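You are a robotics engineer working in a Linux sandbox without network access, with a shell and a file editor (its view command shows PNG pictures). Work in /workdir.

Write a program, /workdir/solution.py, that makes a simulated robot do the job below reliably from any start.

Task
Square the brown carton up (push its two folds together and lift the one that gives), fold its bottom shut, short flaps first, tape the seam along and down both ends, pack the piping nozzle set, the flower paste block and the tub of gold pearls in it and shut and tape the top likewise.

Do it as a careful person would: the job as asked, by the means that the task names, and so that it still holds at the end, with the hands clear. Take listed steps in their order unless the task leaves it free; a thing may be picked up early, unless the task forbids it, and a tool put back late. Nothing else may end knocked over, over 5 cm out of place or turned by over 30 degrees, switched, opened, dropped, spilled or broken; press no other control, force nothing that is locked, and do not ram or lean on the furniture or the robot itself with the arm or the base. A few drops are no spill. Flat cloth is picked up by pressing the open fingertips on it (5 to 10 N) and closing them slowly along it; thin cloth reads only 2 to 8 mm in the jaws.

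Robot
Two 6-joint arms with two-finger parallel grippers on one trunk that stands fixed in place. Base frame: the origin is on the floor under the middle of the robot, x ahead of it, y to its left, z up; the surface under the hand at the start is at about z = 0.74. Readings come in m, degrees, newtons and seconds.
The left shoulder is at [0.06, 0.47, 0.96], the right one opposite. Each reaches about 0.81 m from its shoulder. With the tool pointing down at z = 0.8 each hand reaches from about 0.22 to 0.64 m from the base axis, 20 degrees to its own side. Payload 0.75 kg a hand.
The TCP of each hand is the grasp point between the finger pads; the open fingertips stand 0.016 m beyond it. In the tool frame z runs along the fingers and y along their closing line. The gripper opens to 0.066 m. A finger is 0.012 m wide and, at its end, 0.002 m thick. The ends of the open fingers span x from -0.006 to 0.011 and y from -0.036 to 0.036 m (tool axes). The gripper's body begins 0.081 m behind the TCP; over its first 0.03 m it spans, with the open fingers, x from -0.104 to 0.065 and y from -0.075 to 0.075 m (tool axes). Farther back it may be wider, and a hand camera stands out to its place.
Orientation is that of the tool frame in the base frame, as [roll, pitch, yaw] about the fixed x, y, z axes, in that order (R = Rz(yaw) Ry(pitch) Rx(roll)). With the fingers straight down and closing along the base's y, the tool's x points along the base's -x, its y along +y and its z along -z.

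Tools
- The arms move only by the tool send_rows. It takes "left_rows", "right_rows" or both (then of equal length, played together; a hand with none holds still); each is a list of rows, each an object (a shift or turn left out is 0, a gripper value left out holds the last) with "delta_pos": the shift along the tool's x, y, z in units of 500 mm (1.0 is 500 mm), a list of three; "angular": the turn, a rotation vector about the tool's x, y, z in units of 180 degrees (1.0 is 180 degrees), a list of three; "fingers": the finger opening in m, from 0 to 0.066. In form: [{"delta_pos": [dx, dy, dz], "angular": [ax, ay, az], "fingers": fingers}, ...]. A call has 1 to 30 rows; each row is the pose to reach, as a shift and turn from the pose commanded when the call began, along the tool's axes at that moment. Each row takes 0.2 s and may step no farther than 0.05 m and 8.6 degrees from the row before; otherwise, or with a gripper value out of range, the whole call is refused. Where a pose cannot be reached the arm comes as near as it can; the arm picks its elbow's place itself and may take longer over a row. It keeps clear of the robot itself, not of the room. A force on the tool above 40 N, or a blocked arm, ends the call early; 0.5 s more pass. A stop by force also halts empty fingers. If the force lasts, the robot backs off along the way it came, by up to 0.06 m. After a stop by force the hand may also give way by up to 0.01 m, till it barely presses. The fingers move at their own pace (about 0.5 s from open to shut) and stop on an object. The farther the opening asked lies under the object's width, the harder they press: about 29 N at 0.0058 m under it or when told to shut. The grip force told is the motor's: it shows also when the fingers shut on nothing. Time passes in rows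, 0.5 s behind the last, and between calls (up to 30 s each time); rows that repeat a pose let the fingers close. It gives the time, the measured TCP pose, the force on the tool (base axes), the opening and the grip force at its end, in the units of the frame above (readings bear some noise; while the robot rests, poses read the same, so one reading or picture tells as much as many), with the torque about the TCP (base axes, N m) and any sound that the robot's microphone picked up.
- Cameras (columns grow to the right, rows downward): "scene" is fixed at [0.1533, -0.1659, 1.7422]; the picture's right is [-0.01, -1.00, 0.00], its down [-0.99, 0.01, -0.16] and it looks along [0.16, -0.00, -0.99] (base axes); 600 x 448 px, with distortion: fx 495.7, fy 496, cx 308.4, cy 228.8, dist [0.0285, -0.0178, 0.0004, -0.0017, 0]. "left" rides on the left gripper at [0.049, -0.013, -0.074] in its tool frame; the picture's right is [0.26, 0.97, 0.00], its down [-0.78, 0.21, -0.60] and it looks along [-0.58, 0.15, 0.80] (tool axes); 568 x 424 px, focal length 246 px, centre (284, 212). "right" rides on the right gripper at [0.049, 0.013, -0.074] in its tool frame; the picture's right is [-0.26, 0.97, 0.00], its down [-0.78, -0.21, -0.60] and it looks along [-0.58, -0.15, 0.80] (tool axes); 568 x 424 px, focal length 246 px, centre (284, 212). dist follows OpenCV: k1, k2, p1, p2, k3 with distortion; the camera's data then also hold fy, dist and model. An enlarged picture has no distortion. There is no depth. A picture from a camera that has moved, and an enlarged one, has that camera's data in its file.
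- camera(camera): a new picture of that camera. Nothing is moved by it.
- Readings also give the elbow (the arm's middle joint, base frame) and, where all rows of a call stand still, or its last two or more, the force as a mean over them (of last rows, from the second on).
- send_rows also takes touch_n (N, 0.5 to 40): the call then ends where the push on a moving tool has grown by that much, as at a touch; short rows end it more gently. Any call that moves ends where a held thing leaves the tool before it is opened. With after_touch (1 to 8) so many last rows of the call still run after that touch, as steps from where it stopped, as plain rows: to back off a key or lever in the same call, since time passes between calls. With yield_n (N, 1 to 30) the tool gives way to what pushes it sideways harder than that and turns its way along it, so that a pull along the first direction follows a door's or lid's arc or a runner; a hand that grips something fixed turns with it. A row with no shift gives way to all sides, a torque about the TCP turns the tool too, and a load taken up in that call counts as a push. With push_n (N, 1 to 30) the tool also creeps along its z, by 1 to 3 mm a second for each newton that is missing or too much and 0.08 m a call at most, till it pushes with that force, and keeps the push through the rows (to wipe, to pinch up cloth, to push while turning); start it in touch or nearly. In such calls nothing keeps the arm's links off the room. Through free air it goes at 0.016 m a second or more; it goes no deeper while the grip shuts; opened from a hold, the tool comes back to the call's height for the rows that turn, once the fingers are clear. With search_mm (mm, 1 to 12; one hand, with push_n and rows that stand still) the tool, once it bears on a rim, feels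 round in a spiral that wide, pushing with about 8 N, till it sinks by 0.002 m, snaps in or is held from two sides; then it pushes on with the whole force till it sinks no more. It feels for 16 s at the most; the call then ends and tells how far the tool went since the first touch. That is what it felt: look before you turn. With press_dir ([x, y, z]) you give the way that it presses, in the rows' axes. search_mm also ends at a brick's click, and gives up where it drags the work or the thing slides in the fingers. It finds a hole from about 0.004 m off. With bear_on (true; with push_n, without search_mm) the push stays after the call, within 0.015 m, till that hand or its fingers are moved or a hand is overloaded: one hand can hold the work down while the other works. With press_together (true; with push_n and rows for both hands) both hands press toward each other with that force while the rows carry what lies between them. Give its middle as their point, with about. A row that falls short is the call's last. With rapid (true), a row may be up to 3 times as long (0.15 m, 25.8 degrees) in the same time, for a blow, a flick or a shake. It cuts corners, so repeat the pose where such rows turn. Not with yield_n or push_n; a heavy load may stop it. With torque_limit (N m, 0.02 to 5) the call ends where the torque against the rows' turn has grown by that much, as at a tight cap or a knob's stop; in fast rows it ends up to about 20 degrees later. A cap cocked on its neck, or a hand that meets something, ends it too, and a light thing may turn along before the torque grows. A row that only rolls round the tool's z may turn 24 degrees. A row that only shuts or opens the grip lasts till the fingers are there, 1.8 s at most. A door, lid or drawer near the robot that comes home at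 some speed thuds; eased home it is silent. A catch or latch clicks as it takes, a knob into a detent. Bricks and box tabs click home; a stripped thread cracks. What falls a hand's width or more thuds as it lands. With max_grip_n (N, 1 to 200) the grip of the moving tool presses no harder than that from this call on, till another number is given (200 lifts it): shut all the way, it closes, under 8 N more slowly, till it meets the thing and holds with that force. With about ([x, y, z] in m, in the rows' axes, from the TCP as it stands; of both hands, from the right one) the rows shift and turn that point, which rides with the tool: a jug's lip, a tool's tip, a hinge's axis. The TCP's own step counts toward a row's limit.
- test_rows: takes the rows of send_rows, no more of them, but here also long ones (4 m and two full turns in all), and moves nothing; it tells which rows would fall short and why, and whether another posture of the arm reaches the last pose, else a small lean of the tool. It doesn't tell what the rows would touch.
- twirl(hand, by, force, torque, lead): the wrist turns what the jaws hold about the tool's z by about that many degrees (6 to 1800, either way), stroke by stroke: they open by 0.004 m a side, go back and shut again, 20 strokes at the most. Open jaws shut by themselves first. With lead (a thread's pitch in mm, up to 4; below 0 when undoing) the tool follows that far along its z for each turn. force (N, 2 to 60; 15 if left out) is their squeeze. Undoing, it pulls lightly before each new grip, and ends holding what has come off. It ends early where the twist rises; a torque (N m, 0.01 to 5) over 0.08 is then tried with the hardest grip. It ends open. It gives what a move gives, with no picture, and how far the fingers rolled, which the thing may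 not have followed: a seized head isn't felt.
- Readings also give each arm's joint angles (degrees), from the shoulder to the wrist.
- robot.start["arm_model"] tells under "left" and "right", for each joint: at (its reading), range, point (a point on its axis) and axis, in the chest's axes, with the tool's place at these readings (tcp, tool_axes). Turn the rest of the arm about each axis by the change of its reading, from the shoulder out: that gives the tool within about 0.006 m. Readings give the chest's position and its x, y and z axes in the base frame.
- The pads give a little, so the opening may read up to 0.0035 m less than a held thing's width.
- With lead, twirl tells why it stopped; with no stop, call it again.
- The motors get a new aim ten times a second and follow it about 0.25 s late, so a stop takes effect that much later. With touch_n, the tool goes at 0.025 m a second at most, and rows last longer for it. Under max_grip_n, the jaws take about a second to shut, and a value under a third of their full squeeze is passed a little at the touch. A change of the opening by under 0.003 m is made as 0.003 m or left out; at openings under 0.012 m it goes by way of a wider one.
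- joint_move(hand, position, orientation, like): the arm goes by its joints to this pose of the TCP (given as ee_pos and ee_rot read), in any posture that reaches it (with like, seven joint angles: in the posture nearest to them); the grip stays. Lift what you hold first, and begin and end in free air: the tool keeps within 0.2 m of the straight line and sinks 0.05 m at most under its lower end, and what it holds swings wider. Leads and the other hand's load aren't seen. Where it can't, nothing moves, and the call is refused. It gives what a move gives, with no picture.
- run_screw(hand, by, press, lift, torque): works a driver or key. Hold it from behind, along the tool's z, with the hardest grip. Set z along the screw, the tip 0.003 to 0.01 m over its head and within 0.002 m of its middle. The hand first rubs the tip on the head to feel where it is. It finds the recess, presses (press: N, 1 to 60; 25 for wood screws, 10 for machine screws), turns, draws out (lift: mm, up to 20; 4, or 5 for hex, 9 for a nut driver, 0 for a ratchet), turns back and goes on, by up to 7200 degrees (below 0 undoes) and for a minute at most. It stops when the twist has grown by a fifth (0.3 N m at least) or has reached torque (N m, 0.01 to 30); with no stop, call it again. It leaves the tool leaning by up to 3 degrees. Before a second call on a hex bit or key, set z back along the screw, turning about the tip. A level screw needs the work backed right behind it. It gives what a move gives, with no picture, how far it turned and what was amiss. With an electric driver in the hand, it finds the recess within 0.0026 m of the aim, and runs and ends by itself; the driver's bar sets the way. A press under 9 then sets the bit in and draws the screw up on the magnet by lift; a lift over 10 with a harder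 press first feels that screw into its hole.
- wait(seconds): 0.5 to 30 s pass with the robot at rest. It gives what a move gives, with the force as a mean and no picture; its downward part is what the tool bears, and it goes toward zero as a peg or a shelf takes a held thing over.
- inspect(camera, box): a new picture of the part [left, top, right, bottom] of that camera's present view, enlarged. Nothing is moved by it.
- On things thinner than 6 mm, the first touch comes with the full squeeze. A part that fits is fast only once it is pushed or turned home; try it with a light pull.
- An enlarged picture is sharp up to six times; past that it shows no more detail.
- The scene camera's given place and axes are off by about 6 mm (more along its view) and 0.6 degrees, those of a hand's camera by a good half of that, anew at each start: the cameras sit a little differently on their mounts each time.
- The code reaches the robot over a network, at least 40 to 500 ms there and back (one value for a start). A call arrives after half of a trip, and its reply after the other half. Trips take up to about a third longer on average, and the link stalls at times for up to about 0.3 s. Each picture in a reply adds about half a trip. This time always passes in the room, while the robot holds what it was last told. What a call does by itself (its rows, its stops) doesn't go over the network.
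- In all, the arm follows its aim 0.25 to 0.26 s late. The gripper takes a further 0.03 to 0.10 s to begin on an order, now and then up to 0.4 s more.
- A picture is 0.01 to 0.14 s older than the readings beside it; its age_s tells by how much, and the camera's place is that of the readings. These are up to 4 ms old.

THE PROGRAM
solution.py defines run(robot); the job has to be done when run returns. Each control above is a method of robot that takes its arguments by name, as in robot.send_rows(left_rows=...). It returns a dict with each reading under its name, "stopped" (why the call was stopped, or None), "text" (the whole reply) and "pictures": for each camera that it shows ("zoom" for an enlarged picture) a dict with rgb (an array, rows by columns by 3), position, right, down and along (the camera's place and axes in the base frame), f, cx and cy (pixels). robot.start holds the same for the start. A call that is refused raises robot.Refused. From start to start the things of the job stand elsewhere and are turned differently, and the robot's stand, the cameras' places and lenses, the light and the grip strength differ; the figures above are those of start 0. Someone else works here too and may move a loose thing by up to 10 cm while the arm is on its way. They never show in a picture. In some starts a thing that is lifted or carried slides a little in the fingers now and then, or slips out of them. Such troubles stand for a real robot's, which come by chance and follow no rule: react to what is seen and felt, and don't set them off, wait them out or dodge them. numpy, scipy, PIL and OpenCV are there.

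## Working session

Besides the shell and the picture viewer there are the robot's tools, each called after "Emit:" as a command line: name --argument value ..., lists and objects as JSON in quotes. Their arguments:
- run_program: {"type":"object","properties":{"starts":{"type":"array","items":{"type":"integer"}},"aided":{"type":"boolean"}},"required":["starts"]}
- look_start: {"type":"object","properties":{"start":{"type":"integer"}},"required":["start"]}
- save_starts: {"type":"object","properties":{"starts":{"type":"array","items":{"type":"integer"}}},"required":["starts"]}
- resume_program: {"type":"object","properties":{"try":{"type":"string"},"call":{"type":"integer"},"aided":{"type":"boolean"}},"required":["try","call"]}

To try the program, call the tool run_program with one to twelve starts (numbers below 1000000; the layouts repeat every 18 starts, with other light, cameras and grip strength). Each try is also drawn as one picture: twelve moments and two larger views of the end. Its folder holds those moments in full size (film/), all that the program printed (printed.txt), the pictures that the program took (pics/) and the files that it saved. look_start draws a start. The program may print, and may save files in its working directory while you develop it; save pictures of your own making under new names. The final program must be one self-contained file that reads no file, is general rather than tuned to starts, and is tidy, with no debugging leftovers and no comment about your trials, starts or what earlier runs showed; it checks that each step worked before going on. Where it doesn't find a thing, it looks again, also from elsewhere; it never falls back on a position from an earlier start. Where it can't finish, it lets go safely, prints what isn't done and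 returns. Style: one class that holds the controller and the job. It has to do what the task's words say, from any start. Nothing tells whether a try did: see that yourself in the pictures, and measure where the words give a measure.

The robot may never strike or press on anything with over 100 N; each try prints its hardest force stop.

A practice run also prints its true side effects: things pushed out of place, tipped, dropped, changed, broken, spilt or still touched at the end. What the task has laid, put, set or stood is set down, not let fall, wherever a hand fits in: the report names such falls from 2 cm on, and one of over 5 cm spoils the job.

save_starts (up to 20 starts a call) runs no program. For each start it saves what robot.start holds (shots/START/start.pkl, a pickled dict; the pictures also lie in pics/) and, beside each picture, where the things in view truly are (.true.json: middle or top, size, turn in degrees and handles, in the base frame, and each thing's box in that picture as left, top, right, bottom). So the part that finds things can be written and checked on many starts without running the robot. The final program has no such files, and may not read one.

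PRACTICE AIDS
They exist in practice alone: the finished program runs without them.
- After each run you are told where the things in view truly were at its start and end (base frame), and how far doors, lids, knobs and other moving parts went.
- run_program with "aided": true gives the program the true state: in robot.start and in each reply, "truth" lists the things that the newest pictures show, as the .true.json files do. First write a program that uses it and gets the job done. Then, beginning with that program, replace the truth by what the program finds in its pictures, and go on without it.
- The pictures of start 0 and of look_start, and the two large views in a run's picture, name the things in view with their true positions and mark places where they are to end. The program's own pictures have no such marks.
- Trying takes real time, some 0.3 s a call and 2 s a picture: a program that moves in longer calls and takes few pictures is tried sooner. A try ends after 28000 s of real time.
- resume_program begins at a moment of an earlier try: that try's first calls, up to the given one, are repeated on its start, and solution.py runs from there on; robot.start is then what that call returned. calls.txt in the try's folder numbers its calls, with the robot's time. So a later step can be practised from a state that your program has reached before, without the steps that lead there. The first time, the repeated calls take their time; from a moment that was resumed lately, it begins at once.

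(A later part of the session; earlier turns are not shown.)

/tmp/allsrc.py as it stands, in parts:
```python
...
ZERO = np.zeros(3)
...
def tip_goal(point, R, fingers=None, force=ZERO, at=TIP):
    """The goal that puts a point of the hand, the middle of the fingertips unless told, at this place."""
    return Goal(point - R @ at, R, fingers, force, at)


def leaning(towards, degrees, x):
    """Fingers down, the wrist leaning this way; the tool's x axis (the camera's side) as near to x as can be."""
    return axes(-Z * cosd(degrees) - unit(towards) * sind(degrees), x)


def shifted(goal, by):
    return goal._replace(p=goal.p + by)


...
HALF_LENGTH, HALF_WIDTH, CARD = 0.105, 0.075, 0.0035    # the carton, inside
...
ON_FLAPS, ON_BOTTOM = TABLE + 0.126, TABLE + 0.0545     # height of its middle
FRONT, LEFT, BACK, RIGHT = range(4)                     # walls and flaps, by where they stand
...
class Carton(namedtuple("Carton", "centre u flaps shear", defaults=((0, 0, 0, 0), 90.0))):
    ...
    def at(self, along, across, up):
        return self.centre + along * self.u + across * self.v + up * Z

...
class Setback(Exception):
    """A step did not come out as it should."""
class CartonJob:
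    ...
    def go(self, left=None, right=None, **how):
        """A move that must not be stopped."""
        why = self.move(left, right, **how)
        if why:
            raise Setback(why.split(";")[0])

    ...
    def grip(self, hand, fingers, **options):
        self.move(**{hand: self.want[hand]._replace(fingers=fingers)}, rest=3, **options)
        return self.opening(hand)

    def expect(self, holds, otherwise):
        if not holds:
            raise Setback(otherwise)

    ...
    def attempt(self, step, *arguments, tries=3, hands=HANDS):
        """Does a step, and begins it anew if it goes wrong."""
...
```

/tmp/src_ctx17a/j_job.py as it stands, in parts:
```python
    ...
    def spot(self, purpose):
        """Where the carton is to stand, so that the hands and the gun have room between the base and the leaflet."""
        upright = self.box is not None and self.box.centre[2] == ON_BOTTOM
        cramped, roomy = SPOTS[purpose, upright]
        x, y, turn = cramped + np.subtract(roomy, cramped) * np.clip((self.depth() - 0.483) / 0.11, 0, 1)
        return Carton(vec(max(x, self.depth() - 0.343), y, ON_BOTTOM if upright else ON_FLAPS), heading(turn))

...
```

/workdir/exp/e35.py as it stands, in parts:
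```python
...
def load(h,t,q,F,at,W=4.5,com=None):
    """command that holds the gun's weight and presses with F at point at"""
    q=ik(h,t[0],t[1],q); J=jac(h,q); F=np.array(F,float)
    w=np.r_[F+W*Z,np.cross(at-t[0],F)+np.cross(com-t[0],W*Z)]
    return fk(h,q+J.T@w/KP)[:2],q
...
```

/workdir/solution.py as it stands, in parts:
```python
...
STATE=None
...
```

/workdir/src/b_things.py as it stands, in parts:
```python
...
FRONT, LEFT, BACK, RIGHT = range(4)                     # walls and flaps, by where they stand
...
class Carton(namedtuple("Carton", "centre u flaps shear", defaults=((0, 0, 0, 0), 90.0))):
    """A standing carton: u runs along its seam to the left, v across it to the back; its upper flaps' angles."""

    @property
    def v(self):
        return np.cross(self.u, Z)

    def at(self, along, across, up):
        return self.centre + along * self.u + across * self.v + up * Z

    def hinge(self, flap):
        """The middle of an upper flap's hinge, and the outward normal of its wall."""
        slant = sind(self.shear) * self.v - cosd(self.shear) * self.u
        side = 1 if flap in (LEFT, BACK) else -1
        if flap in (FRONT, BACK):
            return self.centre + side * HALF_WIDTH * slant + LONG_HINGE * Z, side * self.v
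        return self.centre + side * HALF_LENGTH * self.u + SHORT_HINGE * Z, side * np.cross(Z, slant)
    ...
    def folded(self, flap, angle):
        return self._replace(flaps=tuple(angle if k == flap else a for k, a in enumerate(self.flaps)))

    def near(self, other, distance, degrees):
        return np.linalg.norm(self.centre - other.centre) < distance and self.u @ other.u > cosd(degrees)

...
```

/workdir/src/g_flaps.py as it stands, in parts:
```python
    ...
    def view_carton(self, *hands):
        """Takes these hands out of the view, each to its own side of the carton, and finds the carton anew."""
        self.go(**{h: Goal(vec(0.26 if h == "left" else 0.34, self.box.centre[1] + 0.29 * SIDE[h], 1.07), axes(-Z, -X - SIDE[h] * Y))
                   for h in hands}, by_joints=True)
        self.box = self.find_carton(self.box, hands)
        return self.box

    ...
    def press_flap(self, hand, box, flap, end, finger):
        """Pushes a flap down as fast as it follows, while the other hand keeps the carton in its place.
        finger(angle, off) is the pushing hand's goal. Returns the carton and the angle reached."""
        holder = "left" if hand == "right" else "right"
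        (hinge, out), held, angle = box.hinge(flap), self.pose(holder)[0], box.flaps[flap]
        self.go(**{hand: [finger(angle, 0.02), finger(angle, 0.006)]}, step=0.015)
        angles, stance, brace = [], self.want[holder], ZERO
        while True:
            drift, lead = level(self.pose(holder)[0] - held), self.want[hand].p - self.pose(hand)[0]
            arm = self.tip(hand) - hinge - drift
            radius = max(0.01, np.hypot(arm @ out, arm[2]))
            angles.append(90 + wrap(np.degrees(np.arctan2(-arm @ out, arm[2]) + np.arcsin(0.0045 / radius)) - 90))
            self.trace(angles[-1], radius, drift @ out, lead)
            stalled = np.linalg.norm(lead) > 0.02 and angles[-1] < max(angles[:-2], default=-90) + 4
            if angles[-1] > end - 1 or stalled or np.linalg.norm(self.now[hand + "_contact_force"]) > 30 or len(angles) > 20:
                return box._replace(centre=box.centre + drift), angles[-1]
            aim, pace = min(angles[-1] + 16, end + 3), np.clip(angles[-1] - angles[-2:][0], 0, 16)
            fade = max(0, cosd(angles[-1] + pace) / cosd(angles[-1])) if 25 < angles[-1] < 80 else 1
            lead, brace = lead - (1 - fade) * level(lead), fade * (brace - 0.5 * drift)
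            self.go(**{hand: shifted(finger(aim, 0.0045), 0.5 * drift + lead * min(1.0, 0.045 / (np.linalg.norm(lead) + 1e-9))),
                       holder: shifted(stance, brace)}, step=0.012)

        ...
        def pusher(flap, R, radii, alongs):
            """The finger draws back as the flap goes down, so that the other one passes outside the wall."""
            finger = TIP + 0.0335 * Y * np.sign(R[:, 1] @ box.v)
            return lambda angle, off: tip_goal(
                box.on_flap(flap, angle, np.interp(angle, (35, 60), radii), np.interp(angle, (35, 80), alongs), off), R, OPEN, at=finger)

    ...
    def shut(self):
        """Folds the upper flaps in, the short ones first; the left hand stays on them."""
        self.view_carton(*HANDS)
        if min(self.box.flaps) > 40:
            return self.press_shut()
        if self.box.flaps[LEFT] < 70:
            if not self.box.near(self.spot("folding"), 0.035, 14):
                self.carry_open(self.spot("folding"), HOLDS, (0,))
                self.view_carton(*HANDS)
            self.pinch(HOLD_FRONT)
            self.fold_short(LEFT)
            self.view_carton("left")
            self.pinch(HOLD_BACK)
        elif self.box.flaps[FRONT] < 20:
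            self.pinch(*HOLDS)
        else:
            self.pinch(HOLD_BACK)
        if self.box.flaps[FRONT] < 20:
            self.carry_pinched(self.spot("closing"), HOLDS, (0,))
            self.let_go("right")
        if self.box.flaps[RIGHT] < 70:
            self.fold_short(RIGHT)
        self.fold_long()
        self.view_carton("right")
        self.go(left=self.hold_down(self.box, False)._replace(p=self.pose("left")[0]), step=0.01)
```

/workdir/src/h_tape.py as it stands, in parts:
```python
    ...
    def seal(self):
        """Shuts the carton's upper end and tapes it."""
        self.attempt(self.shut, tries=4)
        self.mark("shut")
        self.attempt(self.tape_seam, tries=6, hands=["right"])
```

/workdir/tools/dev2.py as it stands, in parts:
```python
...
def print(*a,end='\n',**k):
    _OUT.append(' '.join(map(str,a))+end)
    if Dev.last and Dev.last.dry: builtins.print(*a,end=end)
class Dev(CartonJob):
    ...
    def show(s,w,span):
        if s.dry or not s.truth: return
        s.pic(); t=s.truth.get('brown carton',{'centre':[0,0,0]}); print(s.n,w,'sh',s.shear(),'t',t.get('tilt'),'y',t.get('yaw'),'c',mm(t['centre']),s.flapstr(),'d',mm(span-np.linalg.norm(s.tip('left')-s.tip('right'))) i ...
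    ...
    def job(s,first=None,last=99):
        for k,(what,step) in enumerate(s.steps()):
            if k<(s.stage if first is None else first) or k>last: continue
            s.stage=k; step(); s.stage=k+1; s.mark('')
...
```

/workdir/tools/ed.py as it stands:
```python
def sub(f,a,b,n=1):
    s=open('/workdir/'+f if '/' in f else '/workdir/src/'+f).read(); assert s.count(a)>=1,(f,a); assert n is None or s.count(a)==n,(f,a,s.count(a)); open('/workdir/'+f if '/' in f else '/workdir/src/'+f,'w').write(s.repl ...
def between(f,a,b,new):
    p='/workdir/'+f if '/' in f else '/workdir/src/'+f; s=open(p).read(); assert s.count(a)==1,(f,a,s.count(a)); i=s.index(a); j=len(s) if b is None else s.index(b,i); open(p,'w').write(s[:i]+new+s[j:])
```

View /workdir/runs/077_start138/film.png

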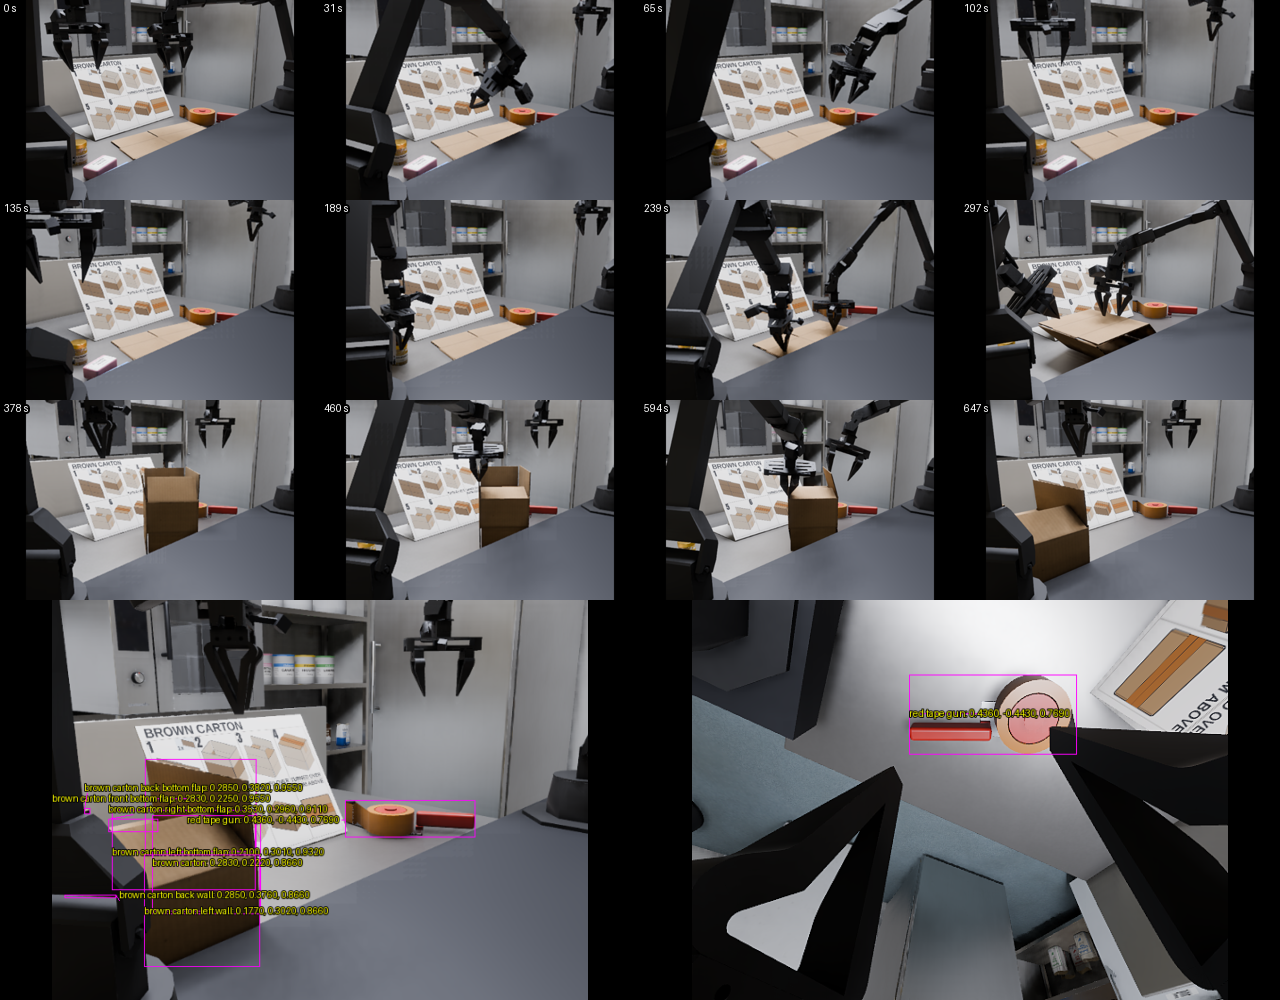

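```bash
cd /workdir; for s in 207 138 31 205 208 108 202; do echo -n "$s: "; grep -oE '(-?[0-9]+/r[0-9]+/d-?[0-9]+/l[0-9]+ )+' runs/074_start$s/out.txt | head -1 | tr ' ' '\n' | tail -9 | tr '\n' ' '; echo; done; sed -n '/MARK 2 /,$p' runs/077_start207/out.txt | cut -c1-260 | grep -E "pressed|firm|/r5" ; sed -n '/MARK 2 /,$p' runs/077_start218/out.txt | cut -c1-260 | grep -E "pressed|firm|/r5"
python3 - <<'E'
exec(open('/workdir/tools/env2.py').read())
import pickle
for r in ('074_start207','074_start138','074_start31','074_start206'):
    L=pickle.load(open(f'/workdir/runs/{r}/log.pkl','rb'))
    ws=[i for i,e in enumerate(L) if e[1]=='wait']
    i=ws[1]
    print(r,[L[k][0] for k in ws])
    for e in L[i-6:i+1]:
        if len(e)<6: continue
        now=e[3]
        print(e[0],e[1][:4],'L',np.round(np.array(now['left_ee_pos'])*1e3),np.round(now['left_ee_rot']),'F',np.round(now['left_contact_force']),'T',np.round(now['left_wrist_torque'],1),'| R',np.round(np.array(now['right_ee_pos'])*1e3),'F',np.round(now['right_contact_force']))
E
```

```text
207: 74/r57/d-3/l12 88/r53/d-2/l10 105/r51/d1/l16 116/r51/d3/l18 125/r51/d6/l17 132/r51/d9/l16 133/r50/d12/l20 135/r47/d13/l23  
138: 77/r59/d0/l11 93/r54/d0/l6 107/r50/d1/l11 119/r48/d2/l13 130/r48/d3/l13 140/r48/d6/l12 141/r45/d9/l16 142/r44/d10/l21  
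31: 90/r53/d-3/l6 104/r49/d-2/l10 117/r48/d1/l13 135/r54/d1/l4 138/r51/d8/l10 141/r46/d9/l15 142/r45/d9/l21 145/r46/d9/l25  
205: 119/r55/d9/l13 124/r53/d12/l15 131/r50/d13/l17 138/r50/d13/l17 142/r49/d14/l18 143/r45/d14/l21 147/r44/d11/l24 158/r47/d6/l20  
208: 118/r49/d3/l16 127/r50/d6/l16 134/r50/d8/l17 138/r49/d10/l18 141/r45/d11/l23 143/r45/d11/l27 151/r45/d7/l27 157/r44/d3/l25  
108: 84/r54/d-4/l8 99/r53/d-0/l10 112/r52/d3/l10 122/r52/d6/l10 130/r50/d8/l11 137/r48/d9/l12 149/r49/d10/l9 154/r47/d8/l6  
202: 106/r51/d-1/l10 121/r50/d-0/l7 129/r50/d7/l7 133/r49/d9/l10 146/r48/d10/l7 150/r43/d8/l9 151/r43/d5/l12 151/r43/d2/l15  
20/r59/d0/l2 35/r58/d-1/l3 47/r58/d-3/l5 57/r57/d-4/l10 71/r57/d-4/l13 87/r55/d-2/l11 98/r52/d1/l18 110/r52/d4/l23 121/r51/d5/l25 127/r51/d7/l24 129/r48/d6/l21 | 1
175 pressed sh 93.1 t 90 y -45.0 c [ 277 -130  867] BB-5 FB-3 LB127 d  Le[ -9 -11  15] Re[-9  9 -4]
-3/r59/d0/l3 6/r59/d0/l9 13/r57/d-0/l18 27/r61/d-1/l18 42/r61/d-1/l14 56/r61/d-0/l11 72/r60/d0/l7 89/r57/d0/l4 104/r54/d-1/l8 108/r55/d-1/l21 120/r54/d-1/l28 150/r45/d1/l14 161/r43/d3/l7 | 3
204 pressed sh 92.9 t 89 y -44.0 c [ 303 -190  866] BB-3 LB77 RB152 d  Le[ 1 -2 -2] Re[-4  6  2]
-4/r59/d-2/l2 4/r59/d-9/l2 12/r60/d-13/l2 20/r58/d-14/l2 32/r58/d-12/l2 49/r56/d-5/l9 62/r52/d-3/l12 77/r48/d-4/l13 93/r48/d-6/l8 | 0
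222 pressed sh 89.5 t 90 y -38.0 c [ 316 -187  866] BB-3 FB89 LB90 RB93 d  Le[4 3 0] Re[-4  6  4]
225 firm sh 87.5 t 90 y -29.0 c [ 324 -196  866] BB-5 FB90 LB90 RB93 d  Le[-1  0 -2] Re[-5 -2 -1]
-1/r47/d-0/l6 6/r53/d-0/l9 12/r53/d-0/l17 18/r53/d-0/l25 24/r53/d-0/l34 31/r52/d-0/l42 39/r51/d-0/l45 52/r49/d-0/l41 68/r50/d-0/l28 86/r49/d0/l14 89/r49/d0/l17 89/r48/d0/l20 90/r48/d0/l22 | 2
239 pressed sh 87.5 t 90 y -29.0 c [ 324 -196  866] BB90 FB90 LB90 RB93 d  Le[ 5 -2 21] Re[-4 -2  0]
19/r59/d-1/l2 35/r60/d-1/l1 48/r61/d-1/l3 62/r61/d-1/l8 76/r58/d-1/l10 91/r55/d-1/l9 106/r52/d1/l13 117/r51/d4/l17 126/r50/d7/l19 128/r48/d7/l18 137/r50/d4/l10 | 1
164 pressed sh 93.2 t 90 y -41.0 c [ 288 -128  866] BB-7 LB132 d  Le[-1 -4  9] Re[-9  8 -3]
-2/r60/d0/l3 8/r59/d0/l8 14/r59/d0/l17 28/r58/d0/l20 42/r59/d-0/l18 56/r59/d-1/l14 70/r58/d-1/l10 87/r57/d-1/l3 103/r54/d-0/l3 114/r52/d-1/l9 130/r49/d0/l10 146/r46/d1/l9 155/r45/d1/l9 | 3
193 pressed sh 92.7 t 90 y -45.0 c [ 291 -190  866] BB-3 LB80 RB152 d  Le[-2 -1 -3] Re[-5  8 -1]
-4/r61/d-2/l1 5/r60/d-8/l2 14/r59/d-11/l2 24/r58/d-12/l2 38/r57/d-9/l2 54/r56/d-4/l11 69/r51/d-2/l12 83/r48/d-4/l13 93/r48/d-4/l15 | 0
211 pressed sh 91.8 t 90 y -40.0 c [ 307 -189  866] BB-3 FB90 LB90 RB92 d  Le[ 6  3 -2] Re[-9 10  4]
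214 firm sh 90.5 t 90 y -33.0 c [ 318 -199  866] BB-7 FB90 LB91 RB92 d  Le[ 0  1 -1] Re[-8  1  1]
-1/r52/d0/l1 5/r51/d-0/l8 10/r51/d-1/l18 20/r52/d-0/l24 26/r52/d-0/l33 32/r51/d-0/l40 41/r48/d-0/l42 55/r48/d-0/l37 69/r50/d0/l25 87/r49/d0/l12 92/r49/d0/l12 | 2
226 pressed sh 90.6 t 90 y -33.0 c [ 318 -199  866] BB89 FB90 LB91 RB92 d  Le[ 6  0 10] Re[-7  1  1]
074_start207 [130, 176, 203, 547, 576]
170 send L [261. -64. 923.] [166.  18.  47.] F [-6.  4.  4.] T [-0.1 -0.1 -0. ] | R [ 313. -164.  976.] F [-2. -2. -2.]
171 send L [264. -56. 913.] [170.  18.  48.] F [-4.  3.  4.] T [-0.1 -0.2  0. ] | R [ 312. -162.  976.] F [3. 2. 2.]
172 send L [263. -50. 905.] [174.  18.  49.] F [-4.  0.  5.] T [-0.2 -0.2 -0. ] | R [ 310. -160.  976.] F [ 1.  5. -4.]
173 send L [259. -46. 901.] [178.  18.  50.] F [-2. -4.  5.] T [-0.2 -0.2 -0. ] | R [ 307. -158.  976.] F [-1.  9. -3.]
174 send L [255. -44. 900.] [180.  18.  51.] F [ 0. -6.  5.] T [-0.3 -0.2 -0. ] | R [ 304. -157.  976.] F [-8.  8. -4.]
175 send L [253. -41. 901.] [180.  18.  52.] F [  9. -21.   7.] T [-0.1 -0.1 -0.1] | R [ 305. -155.  976.] F [-9.  9. -7.]
176 wait L [253. -37. 900.] [-180.   18.   52.] F [  4. -10.   3.] T [-0.3 -0.1 -0. ] | R [ 308. -157.  976.] F [-4.  7. -4.]
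074_start138 [144, 197, 227, 567, 598]
191 send L [272. -60. 922.] [166.  14.  46.] F [-4.  5.  3.] T [-0.2 -0.1 -0. ] | R [ 319. -157.  966.] F [1. 0. 2.]
192 send L [272. -53. 912.] [170.  14.  47.] F [-2.  2.  4.] T [-0.3 -0.   0. ] | R [ 318. -156.  966.] F [0. 1. 4.]
193 send L [269. -48. 903.] [175.  14.  48.] F [-3.  2.  4.] T [-0.2 -0.1 -0. ] | R [ 317. -155.  966.] F [-0.  4.  2.]
194 send L [265. -43. 898.] [179.  14.  50.] F [-1. -0.  3.] T [-0.2 -0.2 -0. ] | R [ 314. -152.  966.] F [-2.  6. -1.]
195 send L [262. -38. 899.] [180.  14.  50.] F [  8. -16.   4.] T [-0.2 -0.2 -0. ] | R [ 312. -151.  966.] F [-6.  5.  0.]
196 send L [261. -37. 899.] [179.  14.  50.] F [  8. -16.   8.] T [ 0.   0.  -0.1] | R [ 312. -151.  966.] F [-9.  5. -3.]
197 wait L [259. -36. 898.] [180.  14.  51.] F [ 5. -9.  4.] T [-0.1 -0.  -0. ] | R [ 313. -151.  966.] F [-6.  5. -1.]
074_start31 [141, 195, 226, 749, 781]
189 send L [258. -41. 917.] [173.  18.  51.] F [-4.  2.  4.] T [-0.2 -0.2 -0. ] | R [ 303. -152.  974.] F [8. 7. 2.]
190 send L [263. -31. 900.] [179.  17.  54.] F [-3.  7.  1.] T [-0.2 -0.1  0. ] | R [ 302. -152.  975.] F [4. 4. 2.]
191 send L [251. -30. 901.] [-175.   17.   56.] F [-2.  5.  1.] T [-0.1 -0.2 -0. ] | R [ 296. -148.  975.] F [3. 6. 1.]
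192 send L [244. -29. 903.] [-175.   17.   57.] F [  9. -12.   2.] T [ 0.1  0.  -0.1] | R [ 295. -148.  975.] F [-7. -0. -4.]
193 send L [244. -28. 903.] [-176.   17.   57.] F [  9. -11.   2.] T [ 0.  -0.1 -0.1] | R [ 296. -147.  975.] F [-10.  -1.  -2.]
194 send L [242. -27. 901.] [-176.   17.   57.] F [ 10. -12.   4.] T [ 0.1 -0.1 -0.1] | R [ 296. -147.  975.] F [-11.   1.  -2.]
195 wait L [239. -27. 901.] [-176.   17.   57.] F [ 7. -7.  3.] T [-0.1 -0.1 -0. ] | R [ 299. -148.  975.] F [-7.  1. -2.]
074_start206 [142, 197, 227, 496, 528]
191 send L [260. -44. 898.] [175.  11.  47.] F [-5.  6.  2.] T [-0.2 -0.1  0. ] | R [ 303. -158.  974.] F [ 1.  2. -0.]
192 send L [256. -40. 894.] [180.  11.  48.] F [-2.  2.  3.] T [-0.2 -0.1 -0. ] | R [ 300. -156.  974.] F [-2.  4.  0.]
193 send L [252. -36. 890.] [-179.   11.   49.] F [  4. -11.   6.] T [-0.3 -0.1  0. ] | R [ 299. -154.  974.] F [-6.  4. -3.]
194 send L [249. -29. 892.] [-178.   11.   49.] F [  7. -17.   4.] T [ 0.   0.  -0.1] | R [ 298. -153.  974.] F [-8.  3. -6.]
195 send L [247. -30. 890.] [-178.   12.   49.] F [ 2. -5. 10.] T [-0.1 -0.  -0. ] | R [ 300. -155.  974.] F [-10.   4.  -6.]
196 send L [248. -30. 882.] [-178.   11.   50.] F [ 3. -6. 10.] T [ 0.1  0.1 -0.1] | R [ 304. -159.  974.] F [-10.   2.  -5.]
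197 wait L [248. -30. 880.] [-178.   11.   50.] F [ 1. -4.  7.] T [-0.  0. -0.] | R [ 306. -160.  974.] F [-5.  4. -2.]
```

```bash
cd /workdir; grep -n "def carry_pinched" -A34 src/*.py | cut -d- -f3- | cut -c1-150; grep -E "box|shut:" runs/074_start138/out.txt | sed -n 5,14p | cut -c1-150;  grep -E "box|shut:" runs/074_start205/out.txt | sed -n 5,12p | cut -c1-150; grep -E "box|shut:|/r5" runs/074_start204/out.txt | tail -3 | cut -c1-150
```

```text
src/i_turn.py:60:    def carry_pinched(self, to, pinches, angles):
        """Bends the pinched long flaps through these angles and carries the open carton by them."""
        def hands(box, angle, up=0.0):
            return {pinch.hand: shifted(self.pinch_pose(box, pinch, angle), up * Z) for pinch in pinches}

        box = self.box
        self.go_through([hands(box, angle) for angle in angles], step=0.012, turn=5)
        self.box = to._replace(flaps=box.flaps).folded(FRONT, 0.45 * angles[-1]).folded(BACK, 0.45 * angles[-1])
        self.go_through([hands(box, angles[-1], 0.014), hands(to, angles[-1], 0.014), hands(to, angles[-1])], step=0.014, turn=4)
        for h in HANDS:
            self.check_pinch(h)

    def carry_open(self, to, pinches, angles):
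        self.view_carton(*HANDS)
        self.pinch(*pinches)
        self.carry_pinched(to, pinches, angles)
        self.let_go(*HANDS)
20/r58/d0/l3 34/r61/d0/l3 47/r59/d0/l6 61/r59/d0/l11 77/r59/d0/l11 93/r54/d0/l6 107/r50/d1/l11 119/r48/d2/l13 130/r48/d3/l13 140/r48/d6/l12 141/r45/d9
vh0.73 213 box [ 328 -139] g44 err [-6  5  0] 0.2 sh89/90 [ 0 84  0  0] s0.73 LB79
-2/r58/d0/l3 9/r59/d0/l7 14/r59/d0/l17 28/r59/d-0/l19 43/r62/d-0/l16 57/r60/d-0/l12 73/r60/d-0/l7 91/r57/d-0/l4 106/r53/d-0/l6 122/r50/d-0/l7 133/r47/
-4/r59/d-1/l2 2/r58/d-10/l3 8/r58/d-15/l4 16/r58/d-18/l4 24/r57/d-17/l6 32/r56/d-16/l4 35/r56/d-18/l11 38/r55/d-19/l20 shut: the front flap does not g
vh0.91 250 box [ 368 -116] g45 err [-7  5  0] -0.2 sh91/91 [14 84  0 90] s0.91 BB-3 FB18 LB79 RB92
vh0.85 261 box [ 323 -141] g44 err [-6  5  0] 0.5 sh89/90 [ 0 84  0 90] s0.85 FB9 LB79 RB92
-1/r59/d0/l1 13/r59/d-1/l1 24/r58/d-7/l2 31/r58/d-11/l3 34/r57/d-17/l12 36/r57/d-19/l23 39/r55/d-20/l31 shut: the front flap does not go down
vh0.88 278 box [ 360 -119] g42 err [-7  4  0] -0.1 sh92/92 [15 84  0 90] s0.88 BB-3 FB18 LB79 RB92
vh0.84 289 box [ 325 -142] g43 err [-6  4  0] 0.0 sh90/90 [ 0 84  0 90] s0.84 FB10 LB79 RB92
-1/r59/d0/l1 13/r60/d-1/l1 27/r59/d-5/l3 33/r59/d-11/l6 36/r58/d-14/l17 39/r56/d-16/l28 45/r53/d-16/l34 shut: the front flap does not go down
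20/r59/d0/l3 33/r58/d-1/l6 44/r57/d-4/l9 57/r55/d-5/l12 69/r54/d-5/l14 82/r52/d-5/l13 97/r52/d-3/l17 110/r54/d2/l15 119/r55/d9/l13 124/r53/d12/l15 131
vh0.78 196 box [ 360 -128] g47 err [ 1  7 -1] 1.6 sh87/88 [ 0 94  0  0] s0.78 LB88
-3/r60/d0/l2 5/r60/d-0/l10 11/r58/d-1/l19 24/r59/d-3/l20 40/r60/d-1/l19 54/r60/d-1/l15 69/r58/d-1/l10 87/r57/d-2/l2 98/r55/d-2/l7 110/r50/d-1/l11 129/
-12/r61/d-8/l3 -6/r60/d-14/l4 0/r59/d-16/l5 8/r57/d-18/l5 22/r60/d-11/l4 37/r56/d-7/l6 54/r64/d4/l7 70/r56/d6/l11 70/r53/d-3/l25 69/r55/d-8/l45 shut: 
vh0.86 236 box [ 383 -129] g52 err [-2  5  0] 1.3 sh92/92 [32 94  0 90] s0.86 FB39 LB88 RB88
vh0.89 243 box [ 382 -130] g53 err [-1  6 -1] 1.4 sh91/91 [32 94  0 90] s0.89 FB38 LB88 RB88
-3/r50/d-0/l2 1/r51/d-1/l12 6/r51/d-1/l23 11/r51/d-1/l33 16/r51/d-1/l43 20/r52/d-1/l54 26/r51/d-1/l54 40/r49/d-1/l47 51/r49/d-1/l37 65/r48/d-1/l27 80/
vh0.88 273 box [ 390 -128] g55 err [-2  7 -1] 1.6 sh92/92 [90 90 90 90] s0.88 BB90 FB90 LB90 RB90
344 box [329  54] g50 err [-7 -2  2] 0.1 sh86/92 [-14   0 -14   0] s0.78 BT-13 FB90 FT-13 LB90 RB90
346 box [329  54] g50 err [-7 -1  2] 0.2 sh85/92 [-14   0 -14   0] s0.82 BT-13 FB90 FT-13 LB90 RB90
tie l 363 box [329  54] g50 err [-7 -1  2] 0.1 sh85/92 [-14   0 -14   0] s0.82 BT-13 FB90 FT-13 LB90 RB90
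```

```bash
cd /workdir; python3 - <<'E'
exec(open('/workdir/tools/ed.py').read())
between('g_flaps.py','''        filled = box.centre[2] == ON_BOTTOM
''','''        front = pusher(FRONT''','''        if box.upright:
            # The contents keep the short flaps from being bent well past shut, so a fingertip holds the left one down.
            astride = tip_goal(box.at(0.065, HALF_WIDTH + CARD - 0.0105, 0.049), leaning(box.u, 33, box.u), 0.025)
            self.grip("left", astride.fingers)
            self.go(left=[shifted(astride, 0.03 * Z), astride], step=0.01)
''')
E
sed -n '/def fold_long/,/def press_shut/p' src/g_flaps.py; grep -n "ON_BOTTOM" src/*.py
```

```text
    def fold_long(self):
        """The right hand pushes the front flap down and holds it, the left the back flap; it stays astride the seam."""
        def pusher(flap, R, radii, alongs):
            """The finger draws back as the flap goes down, so that the other one passes outside the wall."""
            finger = TIP + 0.0335 * Y * np.sign(R[:, 1] @ box.v)
            return lambda angle, off: tip_goal(
                box.on_flap(flap, angle, np.interp(angle, (35, 60), radii), np.interp(angle, (35, 80), alongs), off), R, OPEN, at=finger)

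        box, holding = self.view_carton("right"), self.want["left"]
        if box.upright:
            # The contents keep the short flaps from being bent well past shut, so a fingertip holds the left one down.
            astride = tip_goal(box.at(0.065, HALF_WIDTH + CARD - 0.0105, 0.049), leaning(box.u, 33, box.u), 0.025)
            self.grip("left", astride.fingers)
            self.go(left=[shifted(astride, 0.03 * Z), astride], step=0.01)
        front = pusher(FRONT, axes(-Z + box.v * tand(17) + box.u * tand(12), box.u), (0.06, 0.05), (0.025, -0.02))
        self.go(right=shifted(front(box.flaps[FRONT], 0.03), 0.05 * Z), by_joints=True)
        box, angle = self.press_flap("right", box, FRONT, 90, front)
        self.box = box.folded(FRONT, max(0.0, 0.6 * angle - 9))
        self.expect(angle > 80, "the front flap does not go down")
        # A firm press keeps the carton from turning while the back flap is pushed.
        firm = self.want["right"]._replace(p=level(self.want["right"].p) + self.pose("right")[0][2] * Z + 0.008 * box.v, force=-14 * Z)
        self.go(holding._replace(fingers=OPEN), firm, step=0.015, rest=2)
        self.show("firm", 0)
        box, angle = self.press_flap("left", box, BACK, 90, pusher(BACK, axes(-Z - box.u * tand(30), box.u), (0.052, 0.047), (0.05, 0.05)))
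        self.box = self.box._replace(centre=box.centre)
        self.expect(angle > 80, "the back flap does not go down")
        self.go(right=[shifted(Goal(*self.pose("right")), by) for by in (0.05 * Z - 0.01 * box.v, 0.12 * (Z - box.u) - 0.05 * box.v)])
        self.box = box._replace(flaps=(90,) * 4)

    def press_shut(self):
src/b_things.py:7:ON_FLAPS, ON_BOTTOM = TABLE + 0.126, TABLE + 0.0545     # height of its middle
src/b_things.py:63:        lower = (0 if self.centre[2] > ON_BOTTOM + 0.03 else 90,) * 4
src/i_turn.py:34:        if box.centre[2] == ON_BOTTOM:
src/i_turn.py:37:        landed = TABLE + (ON_FLAPS - grasp) + (ON_BOTTOM - TABLE)
src/i_turn.py:53:        self.box = Carton(level(box.centre) + ON_BOTTOM * Z, box.u)
src/j_job.py:11:        upright = self.box is not None and self.box.centre[2] == ON_BOTTOM
src/j_job.py:14:        return Carton(vec(max(x, self.depth() - 0.343), y, ON_BOTTOM if upright else ON_FLAPS), heading(turn))
```

```bash
cd /workdir; python3 - <<'E'
exec(open('/workdir/tools/ed.py').read())
sub('b_things.py','''    def at(self, along, across, up):
''','''    @property
    def upright(self):
        return self.centre[2] < ON_BOTTOM + 0.03

    def at(self, along, across, up):
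''')
sub('b_things.py','lower = (0 if self.centre[2] > ON_BOTTOM + 0.03 else 90,) * 4','lower = (90 if self.upright else 0,) * 4')
sub('i_turn.py','if box.centre[2] == ON_BOTTOM:','if box.upright:')
sub('j_job.py','self.box is not None and self.box.centre[2] == ON_BOTTOM','self.box is not None and self.box.upright')
sub('g_flaps.py','''        self.expect(angle > 80, "the front flap does not go down")
''','''        if angle < 48 and not box.upright:
            # The left short flap stands proud and is in the way, so it counts as not yet folded.
            self.box = self.box.folded(LEFT, 69)
        self.expect(angle > 80, "the front flap does not go down")
''')
sub('g_flaps.py','''            if not self.box.near(self.spot("folding"), 0.035, 14):
''','''            if self.box.flaps[FRONT] > 0 or not self.box.near(self.spot("folding"), 0.035, 14):
''')
sub('g_flaps.py','''        angles, stance, brace = [], self.want[holder], ZERO
''','''        angles, stance, brace = [], self.want[holder], ZERO
        patience = 0.036 if flap in (LEFT, RIGHT) and not box.upright else 0.02
''')
sub('g_flaps.py','stalled = np.linalg.norm(lead) > 0.02 and','stalled = np.linalg.norm(lead) > patience and')
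sub('h_tape.py','self.attempt(self.shut, tries=4)','self.attempt(self.shut, tries=5)')
E
cat > x/poke.py <<'E'
class Weak(Dev):
    weak=True
    def press_flap(s,hand,box,flap,end,finger):
        if flap==LEFT and s.weak: end=128; s.weak=False
        r=Dev.press_flap(s,hand,box,flap,end,finger)
        print('|',flap); s.show('pressed',0)
        if s.dry and flap==FRONT and not hasattr(s,'jam'): s.jam=1; s.box=box.folded(FRONT,14).folded(LEFT,69); raise Setback('jam')
        return r
    def tape_seam(s): s.view_carton('right')
def run(robot):
    b=Weak(robot,STATE); b.job(last=2)
E
python3 tools/mk2.py x/poke.py; time tools/d.sh 0 12 13 9
```

```text
== 0: stand_up l plate 10@82; fold_short arms 17@135; press_flap arms 20@165
== 12: pick l plate 9@19; grip l plate 9@20; stand_up l plate 10@82; fold_short arms 17@135; press_flap arms 20@165
== 13: fold_short arms 17@129; press_flap arms 20@159
== 9: stand_up l plate 10@82; fold_short arms 17@135; press_flap arms 20@165
real	0m23.957s
user	0m21.505s
sys	0m3.171s
```

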